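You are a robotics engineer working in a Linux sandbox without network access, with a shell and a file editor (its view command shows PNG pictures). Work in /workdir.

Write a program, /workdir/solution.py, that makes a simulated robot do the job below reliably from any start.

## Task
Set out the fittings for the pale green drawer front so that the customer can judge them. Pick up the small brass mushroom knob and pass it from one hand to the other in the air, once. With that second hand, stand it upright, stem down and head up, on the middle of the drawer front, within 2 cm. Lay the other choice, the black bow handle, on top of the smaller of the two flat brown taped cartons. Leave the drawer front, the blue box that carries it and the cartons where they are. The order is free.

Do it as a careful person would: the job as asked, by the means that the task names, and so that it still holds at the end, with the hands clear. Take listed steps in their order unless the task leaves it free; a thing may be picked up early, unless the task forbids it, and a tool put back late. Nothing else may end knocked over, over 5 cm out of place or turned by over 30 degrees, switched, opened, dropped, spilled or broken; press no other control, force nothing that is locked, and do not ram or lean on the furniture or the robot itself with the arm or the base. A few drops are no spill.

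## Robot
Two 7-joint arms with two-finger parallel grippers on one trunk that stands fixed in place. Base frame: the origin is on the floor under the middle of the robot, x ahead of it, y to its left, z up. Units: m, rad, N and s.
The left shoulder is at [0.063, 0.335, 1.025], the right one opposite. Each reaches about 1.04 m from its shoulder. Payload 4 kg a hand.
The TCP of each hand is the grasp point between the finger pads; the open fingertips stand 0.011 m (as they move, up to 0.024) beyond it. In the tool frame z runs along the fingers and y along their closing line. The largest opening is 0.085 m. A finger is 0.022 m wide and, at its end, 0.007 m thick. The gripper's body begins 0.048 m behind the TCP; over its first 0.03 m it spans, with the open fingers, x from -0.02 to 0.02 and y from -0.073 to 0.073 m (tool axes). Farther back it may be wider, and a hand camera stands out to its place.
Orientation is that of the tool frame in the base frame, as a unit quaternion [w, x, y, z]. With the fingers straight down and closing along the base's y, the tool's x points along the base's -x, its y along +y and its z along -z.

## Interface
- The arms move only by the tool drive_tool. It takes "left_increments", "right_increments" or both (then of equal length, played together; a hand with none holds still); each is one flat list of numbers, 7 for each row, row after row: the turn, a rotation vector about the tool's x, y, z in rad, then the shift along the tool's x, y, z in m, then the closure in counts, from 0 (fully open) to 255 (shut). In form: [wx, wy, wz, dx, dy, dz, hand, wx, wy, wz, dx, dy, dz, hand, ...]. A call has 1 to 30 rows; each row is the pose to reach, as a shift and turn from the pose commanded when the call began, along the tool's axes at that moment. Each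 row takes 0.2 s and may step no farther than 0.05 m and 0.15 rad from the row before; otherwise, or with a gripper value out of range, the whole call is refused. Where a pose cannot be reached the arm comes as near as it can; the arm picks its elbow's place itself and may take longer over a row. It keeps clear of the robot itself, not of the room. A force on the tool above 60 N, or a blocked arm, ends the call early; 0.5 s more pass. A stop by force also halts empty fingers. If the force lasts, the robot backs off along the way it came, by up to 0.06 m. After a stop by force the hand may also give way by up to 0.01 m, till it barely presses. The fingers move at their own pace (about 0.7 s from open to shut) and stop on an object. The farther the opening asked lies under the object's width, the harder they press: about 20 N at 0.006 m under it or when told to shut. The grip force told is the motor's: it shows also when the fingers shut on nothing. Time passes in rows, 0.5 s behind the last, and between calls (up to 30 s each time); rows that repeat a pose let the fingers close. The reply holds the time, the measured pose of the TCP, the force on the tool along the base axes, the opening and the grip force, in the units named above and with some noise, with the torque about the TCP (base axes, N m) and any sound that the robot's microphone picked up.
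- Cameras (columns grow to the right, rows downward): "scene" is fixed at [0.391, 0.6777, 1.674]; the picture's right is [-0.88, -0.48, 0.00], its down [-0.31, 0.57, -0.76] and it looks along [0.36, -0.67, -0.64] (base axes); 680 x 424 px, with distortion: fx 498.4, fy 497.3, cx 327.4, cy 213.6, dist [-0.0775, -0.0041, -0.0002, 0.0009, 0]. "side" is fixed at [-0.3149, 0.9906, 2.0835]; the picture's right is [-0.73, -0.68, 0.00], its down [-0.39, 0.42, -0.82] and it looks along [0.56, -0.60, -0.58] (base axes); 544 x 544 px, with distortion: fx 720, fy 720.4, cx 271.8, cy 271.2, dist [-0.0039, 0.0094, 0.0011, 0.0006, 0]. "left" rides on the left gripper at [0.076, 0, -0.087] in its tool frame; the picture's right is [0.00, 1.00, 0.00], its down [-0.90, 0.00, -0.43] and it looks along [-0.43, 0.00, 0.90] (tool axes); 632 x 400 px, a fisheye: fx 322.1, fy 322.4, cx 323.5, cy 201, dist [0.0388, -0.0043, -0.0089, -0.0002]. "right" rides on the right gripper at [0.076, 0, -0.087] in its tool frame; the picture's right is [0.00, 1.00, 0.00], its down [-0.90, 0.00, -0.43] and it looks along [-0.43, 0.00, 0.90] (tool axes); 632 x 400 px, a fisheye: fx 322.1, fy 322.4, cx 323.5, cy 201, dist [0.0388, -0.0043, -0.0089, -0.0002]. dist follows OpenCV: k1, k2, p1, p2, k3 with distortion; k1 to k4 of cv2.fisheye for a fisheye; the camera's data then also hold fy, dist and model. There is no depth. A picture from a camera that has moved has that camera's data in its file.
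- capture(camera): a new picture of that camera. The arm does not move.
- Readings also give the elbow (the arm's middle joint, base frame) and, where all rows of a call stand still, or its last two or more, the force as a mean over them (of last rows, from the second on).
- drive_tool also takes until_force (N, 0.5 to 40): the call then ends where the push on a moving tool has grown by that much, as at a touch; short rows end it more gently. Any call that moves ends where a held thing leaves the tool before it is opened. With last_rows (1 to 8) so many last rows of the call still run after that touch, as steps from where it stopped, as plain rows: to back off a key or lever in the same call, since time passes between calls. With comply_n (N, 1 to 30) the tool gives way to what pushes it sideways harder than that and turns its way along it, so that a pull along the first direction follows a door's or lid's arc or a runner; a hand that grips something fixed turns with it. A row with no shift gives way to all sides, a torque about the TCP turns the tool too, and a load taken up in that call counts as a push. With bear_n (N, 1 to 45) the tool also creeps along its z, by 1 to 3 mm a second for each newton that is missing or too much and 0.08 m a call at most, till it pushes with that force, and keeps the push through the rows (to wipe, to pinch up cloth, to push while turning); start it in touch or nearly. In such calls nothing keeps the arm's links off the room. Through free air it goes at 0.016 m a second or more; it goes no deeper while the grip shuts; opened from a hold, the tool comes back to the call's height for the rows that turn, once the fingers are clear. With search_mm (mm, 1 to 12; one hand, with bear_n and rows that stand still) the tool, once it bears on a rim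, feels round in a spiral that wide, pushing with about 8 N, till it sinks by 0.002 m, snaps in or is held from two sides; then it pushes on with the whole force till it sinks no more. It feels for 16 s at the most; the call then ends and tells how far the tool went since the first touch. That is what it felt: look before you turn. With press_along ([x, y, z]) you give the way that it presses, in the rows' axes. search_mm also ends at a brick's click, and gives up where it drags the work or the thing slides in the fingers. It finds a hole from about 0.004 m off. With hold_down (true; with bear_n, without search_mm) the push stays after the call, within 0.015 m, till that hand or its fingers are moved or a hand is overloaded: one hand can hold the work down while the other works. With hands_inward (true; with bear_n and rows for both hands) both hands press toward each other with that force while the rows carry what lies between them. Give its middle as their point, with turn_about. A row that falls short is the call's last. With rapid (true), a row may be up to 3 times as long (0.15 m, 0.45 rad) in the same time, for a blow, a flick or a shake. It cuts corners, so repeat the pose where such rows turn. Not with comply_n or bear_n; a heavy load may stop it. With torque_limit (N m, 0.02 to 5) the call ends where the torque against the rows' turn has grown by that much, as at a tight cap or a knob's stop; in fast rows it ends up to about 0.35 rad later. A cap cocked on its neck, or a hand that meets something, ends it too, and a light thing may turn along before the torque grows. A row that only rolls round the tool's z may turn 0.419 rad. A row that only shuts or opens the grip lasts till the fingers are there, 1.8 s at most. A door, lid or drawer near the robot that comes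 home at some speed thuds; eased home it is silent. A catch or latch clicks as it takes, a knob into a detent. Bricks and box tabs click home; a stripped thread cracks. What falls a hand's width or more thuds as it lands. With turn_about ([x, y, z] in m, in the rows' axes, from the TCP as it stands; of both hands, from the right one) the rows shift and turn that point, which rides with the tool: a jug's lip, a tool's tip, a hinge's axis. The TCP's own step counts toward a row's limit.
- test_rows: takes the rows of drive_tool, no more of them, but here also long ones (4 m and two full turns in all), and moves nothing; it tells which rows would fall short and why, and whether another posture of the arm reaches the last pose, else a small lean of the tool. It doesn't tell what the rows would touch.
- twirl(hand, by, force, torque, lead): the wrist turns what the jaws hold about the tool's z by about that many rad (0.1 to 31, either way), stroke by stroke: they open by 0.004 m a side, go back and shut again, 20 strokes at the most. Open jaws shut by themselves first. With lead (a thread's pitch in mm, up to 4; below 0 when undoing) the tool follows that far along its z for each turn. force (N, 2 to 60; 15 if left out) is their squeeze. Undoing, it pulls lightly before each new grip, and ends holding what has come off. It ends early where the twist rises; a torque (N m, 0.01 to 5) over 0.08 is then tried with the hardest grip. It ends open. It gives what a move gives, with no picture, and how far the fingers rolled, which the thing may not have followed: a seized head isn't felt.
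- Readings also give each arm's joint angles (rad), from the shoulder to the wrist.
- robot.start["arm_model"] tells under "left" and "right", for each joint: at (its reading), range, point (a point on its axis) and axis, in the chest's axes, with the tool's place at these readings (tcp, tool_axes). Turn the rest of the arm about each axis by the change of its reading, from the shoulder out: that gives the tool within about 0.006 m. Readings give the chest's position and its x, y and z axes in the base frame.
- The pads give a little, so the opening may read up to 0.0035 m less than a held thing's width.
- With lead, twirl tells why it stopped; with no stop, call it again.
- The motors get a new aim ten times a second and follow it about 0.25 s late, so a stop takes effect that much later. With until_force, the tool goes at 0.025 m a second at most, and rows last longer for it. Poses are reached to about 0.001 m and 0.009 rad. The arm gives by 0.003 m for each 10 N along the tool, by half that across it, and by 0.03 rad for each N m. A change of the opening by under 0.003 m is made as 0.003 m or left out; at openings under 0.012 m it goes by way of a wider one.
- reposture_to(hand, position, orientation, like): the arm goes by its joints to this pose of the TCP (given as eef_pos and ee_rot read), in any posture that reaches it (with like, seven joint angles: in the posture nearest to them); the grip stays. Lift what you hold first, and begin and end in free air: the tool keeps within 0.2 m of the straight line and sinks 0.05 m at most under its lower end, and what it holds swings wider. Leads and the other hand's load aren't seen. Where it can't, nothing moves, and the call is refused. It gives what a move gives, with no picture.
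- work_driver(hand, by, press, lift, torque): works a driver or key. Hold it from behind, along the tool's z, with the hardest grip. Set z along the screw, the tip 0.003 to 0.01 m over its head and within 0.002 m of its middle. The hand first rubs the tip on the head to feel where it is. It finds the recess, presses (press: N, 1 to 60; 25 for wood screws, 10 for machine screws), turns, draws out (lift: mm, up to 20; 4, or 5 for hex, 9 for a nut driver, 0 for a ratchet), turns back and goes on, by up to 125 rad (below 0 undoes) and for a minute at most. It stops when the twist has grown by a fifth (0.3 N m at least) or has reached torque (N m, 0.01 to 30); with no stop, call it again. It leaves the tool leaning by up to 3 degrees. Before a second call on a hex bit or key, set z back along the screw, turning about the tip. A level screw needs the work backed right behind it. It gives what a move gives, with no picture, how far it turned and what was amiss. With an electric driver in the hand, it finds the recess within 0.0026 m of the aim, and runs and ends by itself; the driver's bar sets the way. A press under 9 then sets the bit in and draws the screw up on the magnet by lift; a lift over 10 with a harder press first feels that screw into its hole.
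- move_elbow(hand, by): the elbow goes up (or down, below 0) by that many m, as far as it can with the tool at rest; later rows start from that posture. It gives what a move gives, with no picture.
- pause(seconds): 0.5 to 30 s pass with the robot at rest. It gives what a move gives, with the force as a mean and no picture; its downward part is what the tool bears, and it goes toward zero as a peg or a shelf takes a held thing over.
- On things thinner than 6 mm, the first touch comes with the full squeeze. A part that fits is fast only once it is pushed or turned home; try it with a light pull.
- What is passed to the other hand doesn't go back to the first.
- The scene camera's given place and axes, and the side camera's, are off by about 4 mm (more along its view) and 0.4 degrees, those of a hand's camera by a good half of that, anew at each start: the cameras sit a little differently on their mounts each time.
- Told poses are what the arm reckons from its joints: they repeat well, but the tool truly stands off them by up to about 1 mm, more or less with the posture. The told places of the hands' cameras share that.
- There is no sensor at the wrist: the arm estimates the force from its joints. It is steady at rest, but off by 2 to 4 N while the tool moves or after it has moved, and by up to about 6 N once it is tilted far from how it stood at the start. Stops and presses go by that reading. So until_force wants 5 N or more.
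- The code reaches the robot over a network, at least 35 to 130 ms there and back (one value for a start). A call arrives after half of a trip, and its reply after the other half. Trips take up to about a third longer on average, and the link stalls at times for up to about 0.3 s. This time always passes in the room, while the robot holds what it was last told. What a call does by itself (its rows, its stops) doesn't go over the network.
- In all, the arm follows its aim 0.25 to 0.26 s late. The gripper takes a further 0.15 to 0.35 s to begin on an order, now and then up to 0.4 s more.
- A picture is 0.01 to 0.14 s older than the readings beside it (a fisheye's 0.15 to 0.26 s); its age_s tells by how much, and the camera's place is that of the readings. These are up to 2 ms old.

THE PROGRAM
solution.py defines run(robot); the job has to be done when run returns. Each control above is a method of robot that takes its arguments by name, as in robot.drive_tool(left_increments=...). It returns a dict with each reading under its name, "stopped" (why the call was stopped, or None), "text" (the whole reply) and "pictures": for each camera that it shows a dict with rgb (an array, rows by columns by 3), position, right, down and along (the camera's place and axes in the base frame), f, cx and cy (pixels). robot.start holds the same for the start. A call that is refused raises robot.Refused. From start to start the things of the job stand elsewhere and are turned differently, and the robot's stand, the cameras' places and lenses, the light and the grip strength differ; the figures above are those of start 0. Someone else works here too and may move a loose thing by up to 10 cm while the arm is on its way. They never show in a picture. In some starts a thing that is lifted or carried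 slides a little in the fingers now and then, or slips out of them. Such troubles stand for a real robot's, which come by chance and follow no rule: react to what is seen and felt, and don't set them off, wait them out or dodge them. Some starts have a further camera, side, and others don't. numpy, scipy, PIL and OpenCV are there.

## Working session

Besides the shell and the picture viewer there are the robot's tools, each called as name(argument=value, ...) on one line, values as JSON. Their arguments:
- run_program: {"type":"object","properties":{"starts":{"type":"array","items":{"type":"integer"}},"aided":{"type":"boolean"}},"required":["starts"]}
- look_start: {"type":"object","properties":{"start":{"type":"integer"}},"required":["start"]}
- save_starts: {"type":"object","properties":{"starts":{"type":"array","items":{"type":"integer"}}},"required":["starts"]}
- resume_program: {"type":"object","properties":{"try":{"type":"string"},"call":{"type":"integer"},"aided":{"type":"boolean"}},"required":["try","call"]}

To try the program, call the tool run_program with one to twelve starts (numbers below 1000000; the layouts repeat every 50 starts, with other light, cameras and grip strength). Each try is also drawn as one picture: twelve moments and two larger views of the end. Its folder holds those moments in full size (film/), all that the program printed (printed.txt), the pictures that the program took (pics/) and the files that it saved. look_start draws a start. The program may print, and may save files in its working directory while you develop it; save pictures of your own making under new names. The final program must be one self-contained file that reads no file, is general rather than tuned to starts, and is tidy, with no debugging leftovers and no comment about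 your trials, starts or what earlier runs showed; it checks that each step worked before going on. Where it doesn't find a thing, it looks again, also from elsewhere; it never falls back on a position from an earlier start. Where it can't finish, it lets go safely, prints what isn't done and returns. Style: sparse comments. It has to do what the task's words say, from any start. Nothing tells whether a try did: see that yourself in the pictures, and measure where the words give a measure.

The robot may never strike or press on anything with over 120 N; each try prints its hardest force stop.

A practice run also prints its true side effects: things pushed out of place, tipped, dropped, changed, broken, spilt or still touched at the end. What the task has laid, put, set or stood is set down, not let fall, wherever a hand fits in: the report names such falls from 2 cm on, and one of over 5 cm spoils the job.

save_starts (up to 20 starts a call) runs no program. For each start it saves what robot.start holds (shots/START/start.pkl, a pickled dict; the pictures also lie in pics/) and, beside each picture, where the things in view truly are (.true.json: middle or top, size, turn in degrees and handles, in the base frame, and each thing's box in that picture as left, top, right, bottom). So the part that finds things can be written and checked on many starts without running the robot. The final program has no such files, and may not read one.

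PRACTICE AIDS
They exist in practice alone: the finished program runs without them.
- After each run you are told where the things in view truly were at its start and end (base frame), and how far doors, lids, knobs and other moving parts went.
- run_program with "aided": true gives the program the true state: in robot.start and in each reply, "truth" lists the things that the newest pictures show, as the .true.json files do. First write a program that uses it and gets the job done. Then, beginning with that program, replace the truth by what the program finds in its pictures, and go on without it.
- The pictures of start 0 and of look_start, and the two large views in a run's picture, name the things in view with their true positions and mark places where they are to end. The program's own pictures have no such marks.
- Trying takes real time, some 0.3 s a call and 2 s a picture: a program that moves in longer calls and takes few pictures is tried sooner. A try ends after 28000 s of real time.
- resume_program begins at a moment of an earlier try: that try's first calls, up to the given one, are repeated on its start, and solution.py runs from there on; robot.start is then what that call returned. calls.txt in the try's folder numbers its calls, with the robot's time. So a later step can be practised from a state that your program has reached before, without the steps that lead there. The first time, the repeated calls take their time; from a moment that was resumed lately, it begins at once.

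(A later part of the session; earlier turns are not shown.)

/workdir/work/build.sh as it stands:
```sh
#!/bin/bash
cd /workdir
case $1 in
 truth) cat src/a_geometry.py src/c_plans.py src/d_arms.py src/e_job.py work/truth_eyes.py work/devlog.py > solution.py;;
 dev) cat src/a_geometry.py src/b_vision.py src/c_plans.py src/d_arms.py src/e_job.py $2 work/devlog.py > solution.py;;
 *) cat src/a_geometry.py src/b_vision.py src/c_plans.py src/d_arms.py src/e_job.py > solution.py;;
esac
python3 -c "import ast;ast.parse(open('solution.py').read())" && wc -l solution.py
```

```bash
cd /workdir; cat src/e_job.py
```

```text
# The job

SPOTTERS = {"knob": spot_knob, "handle": spot_handle}
OUTLINES = {"knob": knob_points, "handle": handle_points}


class Job:
    def __init__(self, robot):
        self.robot = robot
        self.arms = left, right = [Arm(robot, hand) for hand in HANDS]
        left.other, right.other = right, left
        self.eyes = Eyes(robot.start, self.arms)
        self.room, self.last_seen, self.lifted, self.placed = None, {}, set(), set()
        self.swings = cycle(degrees(0, 0, 30, -30, 0, 50, -50))
        self.carried, self.held, self.doubted, self.dead_ends = None, None, False, 0
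        self.giver, self.passed, self.close_up = None, False, None

    # Looking and moving

    def look(self, arm):
        return self.eyes.hand_view(self.robot.capture(camera=arm.hand)["pictures"][arm.hand], arm)

    def views_in_place(self):
        yield from map(self.look, self.arms)
        for camera in self.eyes.fixed:
            yield View(self.robot.capture(camera=camera)["pictures"][camera])

    def look_at(self, target, **wishes):
        """A close view of a point, by the hand that has the better place for it; None if neither has one."""
        plans = [(plan[0] + 4 * np.linalg.norm(target - arm.chain.shoulder) + 2 * np.linalg.norm(target - arm.pose.p), plan[1], arm)
                 for arm in self.arms if not arm.holds() and (plan := plan_view(self.room, arm.chain, target, **wishes))]
        if not plans:
            return None
        _, pose, arm = min(plans, key=lambda plan: plan[0])
        if arm.width < 0.03:
            arm.jaws(KNOB_JAWS)
        self.go(arm, pose)
        return self.look(arm)

    def go(self, arm, pose, make_way=True):
        """Travels to a pose; an idle other arm makes way."""
        room = self.room
        if not make_way and arm.travel(room, pose):
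            return
        if not arm.other.holds():
            arm.other.rest(room)
        if arm.travel(room, pose) or not arm.holds() and arm.rest(room) and arm.travel(room, pose):
            return
        self.dead_ends += arm.holds()
        if self.dead_ends < 3:
            raise Setback(f"{arm.hand} hand: no free way", pose)
        self.let_go()
        arm.rest(room)
        self.dead_ends, room.failed = 0, []
        raise Setback(f"{arm.hand} hand: no free way with this grip")

    def by_distance(self, point):
        return sorted(self.arms, key=lambda arm: np.linalg.norm(point - arm.chain.shoulder))

    def survey(self):
        """Finds the drawer front and the cartons."""
        for yaw in degrees(0, -22, 22):
            for arm in sorted(self.arms, key=lambda arm: -yaw * arm.chain.shoulder[1]):
                arm.unwind(arm.rest_pose(yaw))
            if front := find_front(self.views_in_place()):
                break
        else:
            raise Setback("the drawer front was not found")
        self.room = Room(front)
        if view := self.look_at(front.at(-0.03, 0.02), distance=0.34):
            self.room = room = Room(measured(view, front, "green"))
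            room.small = measured(view, room.small, "brown", [room.front, room.box])
            room.large = measured(view, room.large, "brown", [room.front, room.box, room.small])
            if knob := spot_knob(view, room):
                self.note("knob", knob)
        return True

    def measure_front(self, view):
        if np.linalg.norm(view.eye - self.room.front.top) < 0.42:
            self.room.set_front(measured(view, self.room.front, "green"))

    def examine(self, name, place, swing, hint=None):
        """A close view of a place and what it shows of a thing; a fallen handle is seen from two sides."""
        room, spot = self.room, SPOTTERS[name]
        view = self.look_at(place, swing=swing)
        if view is None:
            return None, hint
        self.measure_front(view)
        if name == "handle" and name in self.lifted - self.placed:
            return view, spot(view, room, second=self.look_at(place, swing=swing + (0.7 if swing <= 0 else -0.7)))
        return view, spot(view, room) or hint and spot(view, room, hint)

    def sightings(self, name):
        """Looks where a thing was last, then from where the cameras are, then everywhere it may have gone."""
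        room, last = self.room, self.last_seen.get(name)
        if last is not None:
            yield self.examine(name, last, next(self.swings))
        for view in self.views_in_place():
            yield None, SPOTTERS[name](view, room)
        places = [top.at(u * top.size[0], v * top.size[1]) + 0.01 * UP for top, us, vs in (
            (room.front, [0], [0]), (room.small, [0, 0.35], [-0.28, 0.28]), (room.large, [-0.4], [-0.25, 0.25]),
            (room.counter, [-0.25, 0.2], [-0.2, 0.3]), (room.oven, [-0.28], [-0.25, 0.25])) for u in us for v in vs]
        first = last if last is not None else (room.small if name == "knob" else room.counter).top
        for place in sorted(places, key=lambda place: np.linalg.norm(place - first)):
            yield self.examine(name, place, next(self.swings))

    def share_in_sight(self, view, name, thing):
        return view.sees(OUTLINES[name](thing), self.room.blocks()).mean()

    def search(self, name):
        """Finds a thing; one that is seen from afar or only in part gets a closer look."""
        room = self.room
        room.loose.pop(name, None)
        for view, thing in (sighting for _ in range(3) for sighting in self.sightings(name)):
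            if thing and not (view and np.linalg.norm(thing[0] - view.eye) < 0.35 and self.share_in_sight(view, name, thing) > 0.7):
                room.loose[name] = footprint(thing)
                _, thing = self.examine(name, thing[0] - 0.005 * UP, 0, thing)
                del room.loose[name]
            if thing:
                self.note(name, thing)
                return thing
        raise Lost(f"the {name} was not found")

    def note(self, name, thing):
        self.last_seen[name] = thing[0]
        self.room.loose[name] = footprint(thing)

    def note_release(self):
        """Keeps in mind where the load lands that leaves the hand here."""
        if self.carried:
            (name, arm), self.carried = self.carried, None
            point = arm.pose.p + 0.012 * arm.pose.R[:, 2]
            self.last_seen[name] = np.r_[point[:2], max(self.room.height_under(point), OVEN_TOP) + 0.012]

    # Picking up and setting down

    def pick(self, arm, name, thing, pose, jaws, widths):
        """Brings the fingers round a thing, looking on the way, and grips it; gives the thing as last seen."""
        self.note(name, thing)
        arm.jaws(jaws)
        near = arm.chain.within_reach(backed(pose, 0.07))
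        self.go(arm, near)
        if arm.is_wound_up() and arm.rest(self.room):
            self.go(arm, near)
        self.placed.discard(name)
        for back in (0.03, 0.0, None):
            view = self.look(arm)
            seen = SPOTTERS[name](view, self.room, thing)
            if seen is None and self.share_in_sight(view, name, thing) > 0.5 and (back == 0.03 or not self.doubted):
                self.doubted = back != 0.03
                raise Setback(f"the {name} is not where it was")
            seen = seen or thing
            shift, twist = displacement(thing, seen)
            self.note(name, seen)
            if np.linalg.norm(shift) > (0.015 if back == 0.03 else 0.007) or abs(twist) > 0.2:
                self.close_up = seen if name == "knob" and back == 0.03 else None
                raise Setback(f"the {name} has moved")
            spin = turn(UP, twist)
            pose, thing = Pose(seen[0] + spin @ (pose.p - thing[0]), spin @ pose.R), seen
            if back:
                arm.line(backed(pose, back), 0.01)
            elif (back == 0 or np.linalg.norm(shift) > 0.001) and not arm.reach(pose, 12):
                raise Setback(f"the fingers met something on the way to the {name}", pose)
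        self.doubted = False
        if not arm.grip(*widths):
            arm.jaws(jaws)
            raise Setback(f"the grip on the {name} failed", pose)
        del self.room.loose[name]
        self.carried = name, arm
        self.lifted.add(name)
        return thing

    def carry(self, arm, pose, make_way=True):
        """Lifts a load that is still down, and takes it to a pose."""
        if make_way:
            arm.other.rest(self.room)
        if self.room.distance(arm.goal.p + arm.load @ arm.goal.R.T) < 0.008:
            arm.line(plan_lift(self.room, arm.goal, arm.span(), arm.load), 0.005)
        self.go(arm, arm.chain.within_reach(pose), make_way=False)
        if not arm.holds():
            raise Setback("the load has slipped out")

    def lower(self, arm, pose, slack, jaws):
        """Lowers the load till the top bears it, lets go and draws back."""
        for force in (6, 9):
            if arm.touch(shifted(pose, -slack * UP), force, 0.0025) < slack + 0.004 or not arm.holds():
                break
        self.note_release()
        arm.jaws(jaws)
        arm.withdraw(0.07, rise=0.004)

    def back_off(self):
        """After a setback, empty hands leave what they are close to."""
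        if not any(arm.holds() for arm in self.arms):
            self.note_release()
        for arm in self.arms:
            if self.room and not arm.holds() and self.room.gap(arm.goal, arm.span()) < 0.03:
                if self.room.gap(arm.chain.within_reach(backed(arm.goal, 0.05)), arm.span()) > 0.008:
                    arm.withdraw(0.05)

    def let_go(self):
        """Sets down whatever is still held, as far down as the hand is free to go."""
        for arm in self.arms:
            if arm.holds():
                pose, least = arm.goal, min(0.003, self.room.gap(arm.goal, arm.span(), arm.load) - 0.001)
                while pose.p[2] > OVEN_TOP and self.room.gap(shifted(pose, -0.002 * UP), arm.span(), arm.load) > least:
                    pose = shifted(pose, -0.002 * UP)
                self.lower(arm, pose, 0, KNOB_JAWS)

    def persist(self, step, tries):
        """Repeats a step till it finds its work done."""
        for _ in range(tries):
            try:
                if step():
                    return True
            except (Setback, self.robot.Refused) as setback:
                print("Setback:", setback)
                if pose := getattr(setback, "pose", None):
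                    self.room.failed.append(pose)
                self.back_off()
            except Lost as loss:
                print("Setback:", loss)
                break
        self.let_go()
        return False

    # The handle

    def handle_step(self):
        arm = next((arm for arm in self.arms if arm.holds()), None)
        if arm is None:
            handle = self.search("handle")
            points = handle_points(handle)
            laid = abs(points[:, 2].min() - SMALL_TOP) < 0.006 and self.room.small.inset(points).min() > 0
            if laid and "handle" in self.placed:
                return True
            del self.room.loose["handle"]
            for arm in self.by_distance(handle.bar):
                if plan := plan_handle_pick(self.room, arm.chain, handle):
                    break
            else:
                self.note("handle", handle)
                if laid:
                    return True
                raise Setback("the handle is out of reach")
            handle = self.pick(arm, "handle", handle, *plan[1:], (0.005, 0.016))
            self.held = handle_in_tool(handle, arm.pose)
            arm.load = handle_points(self.held)
        if plan := plan_laying(self.room, arm.chain, self.held):
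            self.carry(arm, shifted(plan[1], 0.018 * UP))
            self.lower(arm, plan[1], 0.002, LAYING_JAWS)
            self.placed.add("handle")
            return False
        self.let_go()
        raise Setback("no place for the handle is within reach")

    # The knob

    def knob_stands(self, knob):
        offset = self.room.front.local(knob.head)
        return knob.axis[2] > 0.95 and abs(offset[2] - KNOB_HEIGHT) < 0.008 and np.linalg.norm(offset[:2]) < 0.0175

    def knob_step(self):
        arm = self.giver and (self.giver.other if self.passed else self.giver)
        if arm is None or not arm.holds():
            knob, self.close_up = self.close_up or self.search("knob"), None
            if self.passed and "knob" in self.placed and self.knob_stands(knob):
                return True
            arm = self.pick_knob(knob)
        by_rim = self.check_hold(arm)
        if by_rim and not self.passed and can_pass(self.held):
            self.pass_knob()
        elif by_rim and self.passed and (pose := plan_on_front(self.room, arm.chain, self.held)):
            self.set_down(arm, pose)
        elif pose := plan_put_down(self.room, arm.chain, self.held, arm.pose.p, TAKER_STOPS if self.passed else GIVER_STOPS):
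            self.set_down(arm, pose)
            if self.held.axis @ pose.R[2] < 0.9:
                self.room.failed.append(pose)
        else:
            self.let_go()
            raise Setback("no place for the knob is within reach")
        return False

    def pick_knob(self, knob):
        room, passed_hold = self.room, Knob(PASS_HOLD, held_axis(PASS_DIP))
        del room.loose["knob"]
        if self.passed:
            arms = [self.giver.other]
        else:
            arms = [self.giver, self.giver.other] if self.giver else self.by_distance(knob.head)
            arms = [arm for arm in arms if plan_on_front(room, arm.other.chain, passed_hold)] or arms
        for arm in arms:
            if plan := plan_knob_pick(room, arm.chain, knob, taker_wish if self.passed else giver_wish):
                break
        else:
            self.note("knob", knob)
            raise Setback("the knob is out of reach")
        if not self.passed:
            self.giver = arm
        _, pose, jaws = plan
        knob = self.pick(arm, "knob", knob, pose, jaws, (max(0.02, rim_width(knob_in_tool(knob, pose)) - 0.004), 0.036))
        self.held = knob_in_tool(knob, arm.pose)
        return arm

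    def has_rim(self, arm):
        return rim_width(self.held) - 0.0025 < arm.width < KNOB_WIDTH + 0.0025 and abs(self.held.axis[1]) < 0.5

    def check_hold(self, arm):
        """Measures how the knob sits in the fingers; tells whether they have it across the rim."""
        if not arm.holds():
            raise Setback("the knob has slipped out")
        if by_rim := self.has_rim(arm):
            self.held = spot_held_knob(self.look(arm), self.room, self.held) or self.held
        arm.load = knob_points(self.held)
        return by_rim

    def set_down(self, arm, pose):
        """Sets the knob down, unless it has shifted in the fingers so far that it needs a new plan."""
        planned, was_by_rim = self.held, self.has_rim(arm)
        self.carry(arm, shifted(pose, 0.018 * UP), make_way=False)
        by_rim = self.check_hold(arm)
        slide = pose.R @ (self.held.head - planned.head)
        if by_rim != was_by_rim or np.linalg.norm(slide[:2]) > 0.004 or planned.axis @ self.held.axis < 0.98:
            return
        self.lower(arm, shifted(pose, -slide), 0.003 if by_rim else 0.012, KNOB_JAWS)
        self.placed.add("knob")

    def pass_knob(self):
        giver, taker, room = self.giver, self.giver.other, self.room
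        plan = plan_pass(room, giver.chain, taker.chain, UP * np.sign(self.held.axis[2]))
        if plan is None:
            raise Setback("the hands can't meet")
        pose, side = plan
        taker.jaws(PASS_JAWS)
        ready = backed(taker_pose(pose, self.held, side), 0.09)
        if is_ready := taker.travel(room, ready):
            self.measure_front(self.look(taker))
        self.carry(giver, pose, make_way=not is_ready)
        self.go(taker, ready)
        taker.line(backed(taker_pose(giver.pose, self.held, side), 0.04), 0.012)
        try:
            if not (self.check_hold(giver) and can_pass(self.held)):
                raise Setback("the knob has shifted in the fingers")
            meeting = taker_pose(giver.pose, self.held, side)
            taker.line(backed(meeting, 0.03), 0.006)
            if not (taker.reach(meeting, 8) and giver.holds() and taker.grip(0.028, 0.034)):
                raise Setback("the second hand did not get hold of the knob")
        except Setback:
            taker.jaws(PASS_JAWS)
            taker.withdraw(0.07)
            raise
        self.held = knob_in_tool(knob_in_room(self.held, giver.pose), taker.pose)
        giver.jaws(0.04)
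        self.passed, self.carried = taker.holds(), ("knob", taker)
        giver.withdraw(0.07)
        if not taker.holds():
            raise Setback("the knob has slipped out")

    def clear_hands(self):
        return all([arm.rest(self.room) for arm in self.arms])


def run(robot):
    job = Job(robot)
    if not job.persist(job.survey, 2):
        print("Not done: the drawer front was not found, so nothing was moved.")
        return
    steps = {"the handle does not lie on the small carton": (job.handle_step, 12),
             "the knob was not passed and stood on the drawer front": (job.knob_step, 25)}
    undone = [lack for lack, step in steps.items() if not job.persist(*step)]
    # What was done is looked at once more, and mended if it no longer holds.
    undone += [lack for lack, step in steps.items() if lack not in undone and not job.persist(*step)]
    if not job.persist(job.clear_hands, 3):
        undone.append("the hands are not clear")
    print("Not done: " + "; ".join(undone) + "." if undone else "Done.")
```

```bash
cd /workdir; cat src/a_geometry.py
```

```text
"""Lays the bow handle on the small carton, passes the brass knob from hand to
hand and stands it on the middle of the drawer front.

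The knob is too small for two slanted grips at once. So the first hand takes it
along its axis (if that is out of reach, after standing it on a nearer spot) and
the second hand takes the head crosswise, from the side.
"""
from collections import namedtuple
from functools import lru_cache
from heapq import heappop, heappush
from itertools import cycle, product

import cv2
import numpy as np
from scipy.sparse.csgraph import dijkstra
from scipy.spatial.distance import cdist
from scipy.spatial.transform import Rotation

HANDS = ("left", "right")
X, Y, UP = np.eye(3)

# Sizes of the things and heights of their tops, in m.
FRONT_SIZE, FRONT_TOP = (0.300, 0.140), 1.067
SMALL_SIZE, SMALL_TOP = (0.262, 0.580), 0.975
LARGE_SIZE, LARGE_TOP = (0.310, 0.660), 0.920
COUNTER_TOP, OVEN_TOP = 0.870, 0.753
BAR_LENGTH, BAR_WIDTH, BAR_HEIGHT, POST_LENGTH = 0.150, 0.009, 0.012, 0.023
# The knob's outline as (radius, height), from the middle of the head's rim.
KNOB_OUTLINE = np.array([(0, 4), (12.8, 4), (15.9, 0), (6.1, -10), (6.1, -18), (9, -22), (0, -22)]) / 1000
KNOB_WIDTH, KNOB_HEIGHT = 0.031, 0.022
LYING_SLOPE = np.radians(17.5)

WRIST_BACK = 0.3095
UPPER_ARM, FOREARM = 0.4208, 0.3143
MIN_REACH, MAX_REACH, MAX_BEND = 0.3, 0.733, 1.97
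CAMERA_AT = np.array([0.076, 0.0, -0.087])

Pose = namedtuple("Pose", "p R")
Knob = namedtuple("Knob", "head axis")
Handle = namedtuple("Handle", "bar along posts")


class Setback(Exception):
    """A step did not work; it may be tried again, if need be without the pose that was to blame."""

    def __init__(self, reason, pose=None):
        super().__init__(reason)
        self.pose = pose


class Lost(Exception):
    """A thing is nowhere to be seen."""


def unit(v):
    return v / np.linalg.norm(v, axis=-1, keepdims=True)


def turn(axis, angle):
    x, y, z = axis
    k = np.array([[0, -z, y], [z, 0, -x], [-y, x, 0]])
    return np.eye(3) + np.sin(angle) * k + (1 - np.cos(angle)) * k @ k


def turn_between(a, b):
    """The least rotation that takes direction a to direction b."""
    normal = np.cross(a, b)
    if np.linalg.norm(normal) < 1e-9:
        return np.eye(3) if a @ b > 0 else turn(Y, np.pi)
    return turn(unit(normal), np.arctan2(np.linalg.norm(normal), a @ b))


def rotvec(R):
    return Rotation.from_matrix(R).as_rotvec()


def heading(v):
    return np.arctan2(v[1], v[0])


def wrapped(angle, period=2 * np.pi):
    return (angle + period / 2) % period - period / 2


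def level(angle):
    return np.array([np.cos(angle), np.sin(angle), 0.0])


def degrees(*angles):
    return np.radians(angles)


def aim(azimuth, dip, roll=0.0):
    """Tool axes with the fingers along a compass angle and dip, camera on top."""
    z = level(azimuth) * np.cos(dip) - UP * np.sin(dip)
    y = level(azimuth - np.pi / 2)
    return np.stack([np.cross(y, z), y, z], 1) @ turn(UP, roll)


def pose_at(point, R, in_tool):
    """The pose that brings a point of the tool frame to a point in the room."""
    return Pose(point - R @ in_tool, R)


def shifted(pose, by):
    return Pose(pose.p + by, pose.R)


def backed(pose, by):
    return shifted(pose, -by * pose.R[:, 2])


def blend(a, b, shares):
    turns = Rotation.from_rotvec(np.outer(shares, rotvec(a.R.T @ b.R))).as_matrix()
    return [Pose(a.p + share * (b.p - a.p), a.R @ R) for share, R in zip(shares, turns)]


def apart(a, b):
    return np.linalg.norm(a.p - b.p), np.linalg.norm(rotvec(a.R.T @ b.R))


def way(poses, step):
    """Steps along straight lines through the poses, without the first."""
    steps = []
    for a, b in zip(poses, poses[1:]):
        distance, angle = apart(a, b)
        n = int(np.ceil(max(distance / step, angle / min(0.12, 6 * step)) - 1e-6))
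        steps += blend(a, b, np.arange(1, n + 1) / n) if n else []
    return steps or [poses[-1]]


def box_points(x, y, z, spacing):
    axes = [np.linspace(a, b, max(2, int(np.ceil(abs(b - a) / spacing)) + 1)) for a, b in (x, y, z)]
    grid = np.stack(np.meshgrid(*axes), -1).reshape(-1, 3)
    return grid[np.any((grid == grid.min(0)) | (grid == grid.max(0)), 1)]


def ring_points(outline, n=24):
    a = np.arange(n) * 2 * np.pi / n
    return np.array([(r * np.cos(t), r * np.sin(t), z) for r, z in outline for t in a])


def fingertip(width):
    return np.sqrt(0.0575 ** 2 - (width / 2 - 0.0057) ** 2) - 0.034


def link_points(a, b, half_x):
    """A finger link between two joints given as (y, z)."""
    side = unit(np.array([b[1] - a[1], a[0] - b[0]])) * 0.006
    end = unit(np.subtract(b, a)) * 0.005
    line = np.linspace(a, b, 2 + int(np.linalg.norm(np.subtract(b, a)) / 0.008))
    rim = np.vstack([line + side, line - side, a - end, b + end])
    return np.array([(x, *yz) for x in (-half_x, 0, half_x) for yz in rim])


def finger_parts(width):
    """Convex parts of the two fingers as points in the tool frame, the pads first."""
    half, tip = width / 2, fingertip(width)
    joint = np.array([half + 0.0075, tip - 0.0445])
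    outer, pivot = joint + (0.018, -0.0065), np.array([0.0132, -0.0785])
    crank = np.array([0.0306, -0.0845]) + 0.0318 * level(heading(joint - pivot) - 1.0)[:2]
    parts = [np.vstack([box_points((-0.011, 0.011), (half, half + 0.007), (tip - 0.037, tip), 0.008),
                        box_points((-0.007, 0.007), (half + 0.008, half + 0.013), (tip - 0.037, tip - 0.007), 0.01)]),
             link_points(joint, outer, 0.014), link_points(outer, crank, 0.014),
             link_points(pivot, (joint + pivot) / 2, 0.0195), link_points((joint + pivot) / 2, joint, 0.016)]
    return [part * (1, side, 1) for part in parts for side in (1, -1)]


@lru_cache(None)
def hand_points(width):
    """Points on the finger pads and on the rest of the hand, in the tool frame."""
    fingers = finger_parts(width)
    body = [box_points((-0.02, 0.02), (-0.04, 0.04), (-0.1, -0.07), 0.02),
            box_points((-0.014, 0.014), (-0.015, 0.015), (-0.07, -0.052), 0.015),
            box_points((-0.055, -0.035), (-0.018, 0.018), (-0.124, -0.086), 0.01),
            box_points((0.06, 0.099), (-0.018, 0.018), (-0.123, -0.086), 0.02),
            box_points((0.04, 0.081), (-0.047, 0.047), (-0.186, -0.134), 0.026),
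            ring_points([(0.039, z) for z in np.arange(-0.26, -0.099, 0.02)], 12),
            ring_points([(0.05, z) for z in (-0.28, -0.31, -0.34)], 10)]
    return np.vstack(fingers[:2]), np.vstack(fingers[2:] + body)


def knob_frame(knob):
    return Pose(knob.head, turn_between(UP, knob.axis))


def knob_points(knob, n=12):
    return knob.head + ring_points(KNOB_OUTLINE[[1, 2, 5]], n) @ knob_frame(knob).R.T


def rest_height(axis):
    """How high the middle of the head's rim is when the knob touches a level top."""
    return -knob_points(Knob(np.zeros(3), axis), n=36)[:, 2].min()


def knob_in_tool(knob, pose):
    return Knob(pose.R.T @ (knob.head - pose.p), pose.R.T @ knob.axis)


def knob_in_room(held, pose):
    return Knob(pose.p + pose.R @ held.head, pose.R @ held.axis)


def rim_width(held):
    """The opening of pads that have the knob across the rim of its head."""
    return KNOB_WIDTH * np.linalg.norm(held.axis[[0, 2]])


def is_lying(knob):
    return abs(knob.axis[2]) < 0.7


def handle_frame(handle):
    return Pose(handle.bar, np.stack([handle.along, handle.posts, np.cross(handle.along, handle.posts)], 1))


def handle_points(handle):
    shape = box_points((-BAR_LENGTH / 2, BAR_LENGTH / 2), (-BAR_WIDTH / 2, BAR_WIDTH / 2 + POST_LENGTH),
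                       (-BAR_HEIGHT / 2, BAR_HEIGHT / 2), 0.03)
    return handle.bar + shape @ handle_frame(handle).R.T


def handle_spine(handle):
    """Points on the middle lines of the bar and the posts."""
    bar = handle.bar + np.linspace(-0.07, 0.07, 9)[:, None] * handle.along
    return np.vstack([bar, bar[[0, -1]] + POST_LENGTH * handle.posts])


class Slab:
    """A level box, given by the middle of its top."""

    def __init__(self, top, yaw, size, height, rounding=0.0):
        self.top, self.yaw, self.size, self.height = np.array(top, float), yaw, np.array(size), height
        self.R, self.rounding = turn(UP, yaw), rounding

    def at(self, u, v, z=None):
        p = self.top + self.R @ (u, v, 0.0)
        return p if z is None else np.array([p[0], p[1], z])

    def grid(self, pitch, margin=0.0):
        """Rows of points that cover the top."""
        us, vs = (np.arange(-half, half, pitch) for half in self.size / 2 + margin)
        return self.top + us[:, None, None] * self.R[:, 0] + vs[:, None] * self.R[:, 1]

    def local(self, points):
        return (points - self.top) @ self.R

    def inset(self, points):
        """How far inside the outline the points are, seen from above."""
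        return (self.size / 2 - abs(self.local(points)[..., :2])).min(-1)

    def distance(self, points):
        half = np.r_[self.size, self.height] / 2
        d = abs(self.local(points) + UP * half[2]) - half + self.rounding
        return np.linalg.norm(np.maximum(d, 0), axis=-1) + np.minimum(d.max(-1), 0) - self.rounding

    def hides(self, eye, points):
        """Whether the box stands between an eye and the points."""
        half = np.r_[self.size, self.height] / 2 - self.rounding / 3
        start = self.local(eye) + UP * self.height / 2
        sight = (points - eye) @ self.R + 1e-12
        a, b = (-half - start) / sight, (half - start) / sight
        enter, leave = np.minimum(a, b).max(-1), np.maximum(a, b).min(-1)
        return (0 < enter) & (enter < leave) & (enter < 0.995)


class Room:
    """The kitchen unit, placed by the drawer front: u runs to the wall, v to the left."""

    def __init__(self, front):
        self.set_front(front)
        at, self.yaw = front.at, front.yaw
        self.small = Slab(at(0.038, 0.017, SMALL_TOP), self.yaw, SMALL_SIZE, 0.055)
        self.large = Slab(at(-0.002, 0.053, LARGE_TOP), self.yaw + 0.03, LARGE_SIZE, 0.05)
        self.counter = Slab(at(-0.11, -0.57, COUNTER_TOP), self.yaw, (0.62, 0.72), COUNTER_TOP)
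        self.oven = Slab(at(-0.1, 0.075, OVEN_TOP), self.yaw, (0.59, 0.57), OVEN_TOP)
        self.oven_panel = Slab(at(-0.1, 0.075, 0.768), self.yaw, (0.39, 0.24), 0.015)
        self.fixed = [Slab(at(u, v, z), self.yaw, size, height) for u, v, z, size, height in (
            (-0.43, 0.075, COUNTER_TOP, (0.07, 0.57), 0.87),  # the oven's front
            (-0.11, 0.8, COUNTER_TOP, (0.62, 0.88), 0.87),  # the open cabinet beside it
            (0.44, 0, 2.5, (0.5, 4), 2.5), (0, -1.2, 2.5, (4, 0.5), 2.5),  # walls
            (0.02, 0.4, 2.5, (0.4, 1.9), 1.0), (0.09, -0.8, 1.3, (0.23, 0.33), 0.06))]  # wall cabinets, pipes
        self.loose, self.failed = {}, []

    def set_front(self, front):
        self.front = front
        self.box = Slab(front.at(0.02, 0, 1.049), front.yaw, (0.138, 0.21), 0.1, rounding=0.018)

    def tops(self):
        return [self.front, self.small, self.large, self.counter, self.oven_panel, self.oven]

    def blocks(self):
        """What may hide a thing on a top."""
        return [self.front, self.box, self.small, self.large, self.counter, self.fixed[0]]

    def solids(self):
        return self.tops() + [self.box] + self.fixed + list(self.loose.values())

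    def height_under(self, points):
        return np.max([top.top[2] * ((top.inset(points) > 0) & (top.top[2] < points[..., 2] + 0.005)) for top in self.tops()], 0)

    def hazard(self, points, radius):
        """How bad it would be to lose a thing at these points: it falls far, or onto an edge."""
        heights = np.array([self.height_under(points + radius * level(self.yaw + a)) for a in degrees(45, 135, 225, 315)])
        return points[..., 2] - heights.min(0) + np.ptp(heights, axis=0)

    def distance(self, points, most=0.06):
        """The least distance of a set of points from the room."""
        middle = points.mean(0)
        radius = np.linalg.norm(points - middle, axis=1).max()
        near = [s for s in self.solids() if s.distance(middle) < radius + most]
        return min([s.distance(points).min() for s in near] + [most])

    def gap(self, pose, width, load=None):
        """Clearance of a hand; the pads and what they hold may come closer than the rest."""
        pads, rest = hand_points(width)
        if load is not None:
            pads = np.vstack([pads, load])
        return min(self.distance(pose.p + pads @ pose.R.T) + 0.005, self.distance(pose.p + rest @ pose.R.T))

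    def misgiving(self, pose):
        """A cost for a pose that is much like one that did not work."""
        return 6 * sum(np.linalg.norm(pose.p - p) < 0.09 and np.trace(pose.R.T @ R) > 2.88 for p, R in self.failed)

    def arm_gap(self, chain, joints):
        """How far the middle line of an arm is from the room."""
        return self.distance(chain.links(joints), 0.3)

    def free_radius(self, top, points):
        """How far points on a top are from its edges and from what stands on or over it."""
        others = [s for s in (*self.tops(), self.box, *self.loose.values()) if s.top[2] > top.top[2] + 1e-3]
        flat = [np.linalg.norm(np.maximum(abs(s.local(points)[..., :2]) - s.size / 2, 0), axis=-1) for s in others]
        return np.min([top.inset(points)] + flat, 0)

    def spots(self, top, spacing=0.02):
        us, vs = (np.arange(-s / 2 + 0.01, s / 2, spacing) for s in top.size)
        points = np.array([top.at(u, v) for u in us for v in vs])
        return points, self.free_radius(top, points)


def damped_inverse(J):
    return J.T @ np.linalg.inv(J @ J.T + 1e-4 * np.eye(6))


class Chain:
    """Kinematics of one arm."""

    EASY = np.array([0, 0.4, 0, 1.4, 0, 0.8, 0])

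    def __init__(self, start, hand):
        model = start["arm_model"][hand]
        chest, axes = np.array(start["chest position"]), np.array(start["chest axes"])
        self.zero = np.array(model["at"])
        self.low, self.high = np.array(model["range"]).T
        self.points = chest + np.array(model["point"]) @ axes
        self.axes = unit(np.array(model["axis"]) @ axes)
        self.tool = Pose(chest + np.array(model["tcp"]) @ axes, (np.array(model["tool_axes"]) @ axes).T)
        self.shoulder = self.points[1]

    def forward(self, q):
        R, t, points, axes = np.eye(3), np.zeros(3), [], []
        for point, axis, angle in zip(self.points, self.axes, q - self.zero):
            points.append(R @ point + t)
            axes.append(R @ axis)
            S = turn(axis, angle)
            t, R = t + R @ (point - S @ point), R @ S
        return Pose(R @ self.tool.p + t, R @ self.tool.R), np.array(points), np.array(axes)

    def track(self, q, goal, rounds, elbow_up=False):
        """The least joint motion towards a pose, as the arm itself makes it, and what is left."""
        for _ in range(rounds + 1):
            pose, points, axes = self.forward(q)
            error = np.r_[goal.p - pose.p, 0.3 * rotvec(goal.R @ pose.R.T)]
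            if np.linalg.norm(error) < 3e-4 and not elbow_up:
                break
            J = np.vstack([np.cross(axes, pose.p - points).T, 0.3 * axes.T])
            inverse = damped_inverse(J)
            pinned = np.where(inverse @ error > 0, q >= self.high - 0.03, q <= self.low + 0.03)
            if pinned.any():
                inverse = damped_inverse(J * ~pinned)
            step = inverse @ error
            if elbow_up:
                pull = -q * (0, 0, 0.3, 0, 0.06, 0, 0.03)
                step += pull - inverse @ (J @ pull)
            q = np.clip(q + step / max(1, abs(step).max() / 0.3), self.low + 0.03, self.high - 0.03)
        return q, np.linalg.norm(error)

    def posture(self, goal):
        """An elbow-up posture for a pose, or None."""
        seed = self.EASY.copy()
        seed[0] = heading(self.wrist(goal) - self.shoulder) * np.sign(self.axes[0, 2])
        q, error = self.track(self.track(seed, goal, 25, elbow_up=True)[0], goal, 30)
        return q if error < 1e-3 else None

    def wrist(self, pose):
        return pose.p - WRIST_BACK * pose.R[:, 2]

    def stretch(self, pose):
        return np.linalg.norm(self.wrist(pose) - self.shoulder)

    def forearm(self, pose):
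        """The direction of the forearm with the elbow up."""
        reach = self.wrist(pose) - self.shoulder
        length = min(np.linalg.norm(reach), UPPER_ARM + FOREARM)
        out = reach / length
        cosine = (FOREARM ** 2 + length ** 2 - UPPER_ARM ** 2) / (2 * FOREARM * length)
        return cosine * out - np.sqrt(max(0, 1 - cosine ** 2)) * unit(UP - out * out[2])

    def elbow(self, pose, swivel=0.0):
        """The elbow's place for a pose: at its highest, or swung out from there."""
        reach = self.wrist(pose) - self.shoulder
        return self.shoulder + turn(unit(reach), swivel) @ (reach - FOREARM * self.forearm(pose))

    def bend(self, pose):
        return np.arccos(np.clip(self.forearm(pose) @ pose.R[:, 2], -1, 1))

    def reaches(self, pose):
        return MIN_REACH < self.stretch(pose) < MAX_REACH and self.bend(pose) < MAX_BEND

    def within_reach(self, pose):
        """The pose itself or, if it is too far, one that leans or lies nearer to the shoulder."""
        for _ in range(15):
            excess = max((self.stretch(pose) - MAX_REACH) / WRIST_BACK, (self.bend(pose) - MAX_BEND) / 2)
            if excess < 5e-4:
                break
            out = unit(pose.p - self.shoulder)
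            if pose.R[2, 2] < -0.85 or pose.R[:, 2] @ out < 0.3:
                pose = Pose(pose.p, turn(unit(np.cross(pose.R[:, 2], out)), min(0.1, excess)) @ pose.R)
            else:
                pose = shifted(pose, -excess * WRIST_BACK * level(heading(out)))
        return pose

    def strain(self, pose):
        """A cost for an arm that is nearly straight or tightly folded."""
        s = self.stretch(pose)
        return max(0, s - 0.7) / 0.03 + max(0, s - 0.728) / 0.004 + max(0, 0.45 - s) / 0.045

    def bearing(self, point):
        return heading(point - self.shoulder)

    def links(self, q):
        """Points on the middle line of the upper arm and the forearm."""
        points = self.forward(q)[1]
        return np.vstack([np.linspace(points[2], points[3], 4), np.linspace(points[3], points[5], 7)])
```

```bash
cd /workdir; cat src/d_arms.py
```

```text
# Motion

OPENINGS = (0.0, 0.0084, 0.018, 0.0319, 0.042, 0.0519, 0.0693, 0.0853)
CLOSURES = (255, 230, 200, 160, 130, 100, 50, 0)


class Router:
    """Finds a way for an arm that keeps off the room and the other arm: short, and low with a load."""

    def __init__(self, arm, room, goal, margin):
        self.arm, self.room, self.chain, self.margin = arm, room, arm.chain, margin
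        self.ends = [arm.goal, goal]
        self.most_twist = np.pi if arm.load is None else max(3.0, abs(arm.joints).max() + 0.01)
        self.end_gaps = [room.gap(end, arm.span(), arm.load) - 0.002 for end in self.ends]
        self.least_arm_gap = min(LEAST_ARM_GAP, room.arm_gap(self.chain, arm.joints) - 0.003)
        self.other = arm.other.body(arm.other.goal, arm.other.joints)
        self.posture = arm.joints if (posture := self.chain.posture(goal)) is None else posture
        self.goal_spacing = self.spacing(goal, self.posture)
        self.least_spacing = min(0.03, self.spacing(arm.goal, arm.joints) - 0.003, self.goal_spacing - 0.003)

    def spacing(self, pose, joints):
        (points, thickness), (others, other_thickness) = self.arm.body(pose, joints), self.other
        return (cdist(points, others) - thickness[:, None] - other_thickness).min()

    def is_clear(self, pose):
        near_ends = [gap + 0.12 * np.linalg.norm(pose.p - end.p) for end, gap in zip(self.ends, self.end_gaps)]
        gap = self.room.gap(pose, self.arm.span(), self.arm.load)
        return gap >= min(self.margin, *near_ends) and self.chain.stretch(pose) > MIN_REACH - 0.01

    def stations(self):
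        """The start, the goal, and poses at which the way may turn."""
        room, load = self.room, self.arm.load
        poses = [backed(end, back) for end in self.ends for back in (0.04, 0.09, 0.16)]
        direct = blend(*self.ends, np.linspace(0, 1, 5))
        # The hand may have to turn the long way round, as it would if the joints went straight to their goal.
        turned = [self.chain.forward(q)[0].R for q in np.linspace(self.arm.joints, self.posture, 5)]
        for pose in direct + [Pose(p, other) for (p, R), other in zip(direct[1:-1], turned[1:-1]) if np.trace(R.T @ other) < 2.5]:
            clear = 0.07 if load is None else 0.024 - (load @ pose.R[2]).min()
            heights = [top + clear for top in (LARGE_TOP, SMALL_TOP, FRONT_TOP, FRONT_TOP + 0.05, FRONT_TOP + 0.13)]
            for back, z in product((0, 0.06, 0.14, 0.25), heights + [pose.p[2]]):
                poses.append(Pose(np.r_[(pose.p - back * level(self.chain.bearing(pose.p)))[:2], z], pose.R))
        return self.ends + [pose for pose in map(self.chain.within_reach, poses) if self.is_clear(pose)]

    def tolls(self, stations):
        """The cost of going straight from each station to each other one."""
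        places, load = np.array([pose.p for pose in stations]), self.arm.load
        i, j = np.triu_indices(len(places), 1)
        points = np.linspace(places[i], places[j], 8)
        blocked = np.any([(block.distance(points) < 0.005).any(0) for block in self.room.blocks()], 0)
        hazard = 0 if load is None else self.room.hazard(points, 0.02 + 0.4 * np.ptp(load, axis=0).max()).mean(0)
        tolls = np.zeros((len(places), len(places)))
        tolls[i, j] = np.linalg.norm(places[i] - places[j], axis=1) * (1 + 12 * hazard) + 2 * blocked + 0.03
        return tolls + tolls.T

    def leg(self, a, b, joints):
        """The steps from one pose to another and the posture they end in, if the way is free."""
        steps = [self.chain.within_reach(pose) for pose in way([a, b], 0.035 if self.arm.load is None else 0.022)]
        if not all(map(self.is_clear, steps[len(steps) // 2::-1] + steps[len(steps) // 2 + 1:])):
            return None
        for pose in steps:
            joints, error = self.chain.track(joints, pose, 6)
            if (error > 0.004 or abs(joints).max() > self.most_twist or self.spacing(pose, joints) < self.least_spacing
                    or self.room.arm_gap(self.chain, joints) < self.least_arm_gap):
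                return None
        return steps, joints

    def search(self, budget=300):
        if self.goal_spacing < 0.008:
            return None
        stations = self.stations()
        tolls = self.tolls(stations)
        to_go = dijkstra(tolls, indices=1)
        reached, queue, at, cost = {0: ([], self.arm.joints)}, [], 0, 0.0
        while at != 1:
            for n in set(range(len(stations))) - set(reached):
                heappush(queue, (cost + tolls[at, n] + 1.2 * to_go[n], cost + tolls[at, n], at, n))
            leg = None
            while leg is None:
                if not queue or budget == 0:
                    return None
                _, cost, before, at = heappop(queue)
                if at not in reached:
                    leg, budget = self.leg(stations[before], stations[at], reached[before][1]), budget - 1
            reached[at] = reached[before][0] + leg[0] + leg[0][-1:], leg[1]
        return reached[1][0]


class Arm:
    """One arm with its hand: what it was told, what it reads and what it holds."""

    def __init__(self, robot, hand):
        self.robot, self.hand, self.chain = robot, hand, Chain(robot.start, hand)
        self.other, self.load, self.closure = None, None, 0
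        self.read(robot.start)
        self.goal = self.pose

    def read(self, reply):
        w, x, y, z = reply[self.hand + "_ee_rot"]
        self.pose = Pose(np.array(reply[self.hand + "_eef_pos"]), Rotation.from_quat([x, y, z, w]).as_matrix())
        self.joints = np.array(reply[self.hand + "_joint angles"])
        self.width = reply[self.hand + "_gripper_width"]

    def take(self, reply):
        """Takes in a reply; tells why the arm stopped early, if it did."""
        stopped = reply["stopped"]
        if stopped:
            reply = self.robot.pause(seconds=0.6)
        for arm in (self, self.other):
            arm.read(reply)
            if not arm.holds():
                arm.load = None
        if stopped:
            self.goal = self.pose
        return stopped

    def holds(self):
        return self.closure == 255 and self.width > 0.004

    def span(self):
        return round(float(np.clip(self.width, 0.002, 0.085)), 3)

    def body(self, pose, joints):
        """Points on the hand and the arm, and how thick it is round them."""
        hand, links = pose.p + np.vstack(hand_points(self.span()))[::5] @ pose.R.T, self.chain.links(joints)
        return np.vstack([hand, links]), np.r_[np.full(len(hand), 0.005), np.full(len(links), 0.048)]

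    def drive(self, poses, **options):
        """Plays a row for each pose; tells why the arm stopped early, if it did."""
        poses = [step for a, b in zip([self.goal] + poses, poses) for step in way([a, b], 0.045)]
        for first in range(0, len(poses), 30):
            part, (p, R) = poses[first:first + 30], self.goal
            rows = [float(x) for pose in part for x in (*rotvec(R.T @ pose.R), *(R.T @ (pose.p - p)), self.closure)]
            reply = self.robot.drive_tool(**{self.hand + "_increments": rows}, **options)
            self.goal = part[-1]
            if stopped := self.take(reply):
                return stopped
        distance, angle = apart(self.goal, self.pose)
        if distance > 0.012 or angle > 0.07:
            self.goal = self.pose
            return "the arm fell short"
        return None

    def follow(self, poses):
        held = self.holds()
        if reason := self.drive(poses):
            raise Setback(f"{self.hand} hand: {reason}", poses[-1] if held == self.holds() else None)

    def steps_to(self, pose, step):
        steps = [self.chain.within_reach(p) for p in way([self.goal, pose], step)]
        return steps + steps[-1:]

    def line(self, pose, step):
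        self.follow(self.steps_to(pose, step))

    def touch(self, pose, force, step):
        """Creeps to a pose, or till something is in the way; tells how far off it ended."""
        self.drive(way([self.goal, pose], step) + [pose], until_force=force)
        return apart(self.pose, pose)[0]

    def reach(self, pose, force):
        """Creeps to a pose and makes up for what the arm stands off it; tells whether it got there."""
        if self.touch(pose, force, 0.004) > 0.005:
            return False
        error = np.maximum(pose.p - self.pose.p, (-1, -1, -0.001))
        if np.linalg.norm(error) > 0.0012:
            self.touch(shifted(self.goal, error), force, 0.004)
        return apart(self.pose, pose)[0] < 0.004

    def jaws(self, width):
        self.closure = int(round(np.interp(width, OPENINGS, CLOSURES)))
        if abs(self.width - width) > 0.002:
            self.drive([self.goal])
        if width and abs(self.width - width) > 0.004:
            self.drive([self.goal] * 3)

    def grip(self, least, most):
        self.jaws(0)
        self.drive([self.goal] * 2)
        return least < self.width < most

    def withdraw(self, by, rise=0.0):
        """Draws the fingers back along their length, if need be after lifting them off what they rest on."""
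        start = shifted(self.pose, rise * UP)
        near = backed(start, 0.03)
        steps = [start] * 2 * (rise > 0) + way([start, near], 0.006) + way([near, backed(start, by)], 0.015)
        self.drive([self.chain.within_reach(pose) for pose in steps + steps[-1:]])

    def travel(self, room, goal):
        """Goes to a pose by a free way; tells whether there was one."""
        if max(apart(self.goal, goal)) < 0.001:
            return True
        # From rest it reaches straight out first: a turn with the upper arm upright winds up the shoulder.
        if self.is_resting(room):
            self.route(room, self.rest_pose(room.yaw, 0.56, 0.2, 50), 0.03)
        if self.route(room, goal, 0.03 if self.load is None else 0.017):
            return True
        self.raise_elbow(lambda elbow, highest: elbow[2] < highest[2] - 0.06)
        return self.route(room, goal, 0.011)

    def route(self, room, goal, margin):
        """The arm picks its elbow's place itself, so where that could meet the room it goes in short stretches."""
        self.mind_elbow(room)
        steps = Router(self, room, goal, margin).search()
        if steps is None:
            return False
        while steps:
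            swing = np.array([self.chain.elbow(pose, swivel) for pose in steps for swivel in degrees(-80, -45, 45, 80)])
            n = len(steps) if room.distance(swing) > 0.055 else max(1, int((room.arm_gap(self.chain, self.joints) - 0.05) / 0.04))
            self.follow(steps[:n])
            self.mind_elbow(room)
            steps = steps[n:]
        return True

    def mind_elbow(self, room):
        """Raises an elbow that has swung out towards the room."""
        self.raise_elbow(lambda elbow, highest: room.distance(elbow[None], 0.3) < min(0.12, room.distance(highest[None], 0.3) - 0.05))

    def raise_elbow(self, is_due):
        elbow, highest = self.chain.forward(self.joints)[1][3], self.chain.elbow(self.pose)
        if is_due(elbow, highest):
            self.take(self.robot.move_elbow(hand=self.hand, by=float(highest[2] - elbow[2])))

    def rest_pose(self, yaw, out=0.42, up=0.28, dip=32):
        azimuth = yaw + np.sign(self.chain.shoulder[1]) * 0.15
        return Pose(self.chain.shoulder + out * level(azimuth) + up * UP, aim(azimuth, np.radians(dip)))

    def is_resting(self, room):
        return max(apart(self.goal, self.rest_pose(room.yaw))) < 0.03

    def is_wound_up(self):
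        return abs(self.joints[::2]).max() > 2.15

    def unwind(self, pose):
        """Goes through free air to a pose, into an elbow-up posture."""
        x, y, z, w = Rotation.from_matrix(pose.R).as_quat().tolist()
        reply = self.robot.reposture_to(hand=self.hand, position=pose.p.tolist(), orientation=[w, x, y, z],
                                        like=self.chain.posture(pose).tolist())
        self.goal = pose
        if stopped := self.take(reply):
            raise Setback(f"{self.hand} hand: {stopped}")

    def rest(self, room):
        """Goes out of the way if it can; tells whether it did."""
        pose = self.rest_pose(room.yaw)
        if not (self.is_resting(room) or self.travel(room, pose)):
            return False
        if abs(wrapped(self.joints - self.chain.posture(pose))).max() > 0.6:
            self.unwind(pose)
        return True
```

```bash
cd /workdir; work/build.sh dev; cd work; export OMP_NUM_THREADS=1; (timeout 400 python3 kin.py slip 0 12 2>&1 | tail -4) & (timeout 400 python3 kin.py hslip 0 12 2>&1 | tail -4); wait
```

```text
1902 solution.py
8 L8 OK   [ 0.022 -0.188] yaw-170 picks 1 slips 0 calls 21 gap 4.8 arm 167 t3 []
9 L9 OK   [ 0.037 -0.203] yaw   8 picks 2 slips 1 calls 30 gap 5.0 arm 89 t6 []
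10 L10 OK   [ 0.037 -0.173] yaw-163 picks 1 slips 0 calls 19 gap 4.8 arm 185 t4 []
11 L11 OK   [ 0.022 -0.173] yaw-163 picks 2 slips 1 calls 33 gap 4.8 arm 163 t6 []
8 L8 OK    [-0.017  0.138 -0.07 ] up P picks 9 slips 5 calls 114 gap 5.5 arm 110  t14 []
9 L9 OK    [ 0.035  0.21  -0.07 ] up P picks 6 slips 2 calls 87 gap 10.3 arm 94  t13 []
10 L10 OK    [-0.055  0.169 -0.07 ] up P picks 3 slips 0 calls 45 gap 9.6 arm 109  t6 []
11 L11 OK    [ 0.126  0.224 -0.07 ] up P picks 3 slips 0 calls 45 gap 9.7 arm 114  t6 []
```

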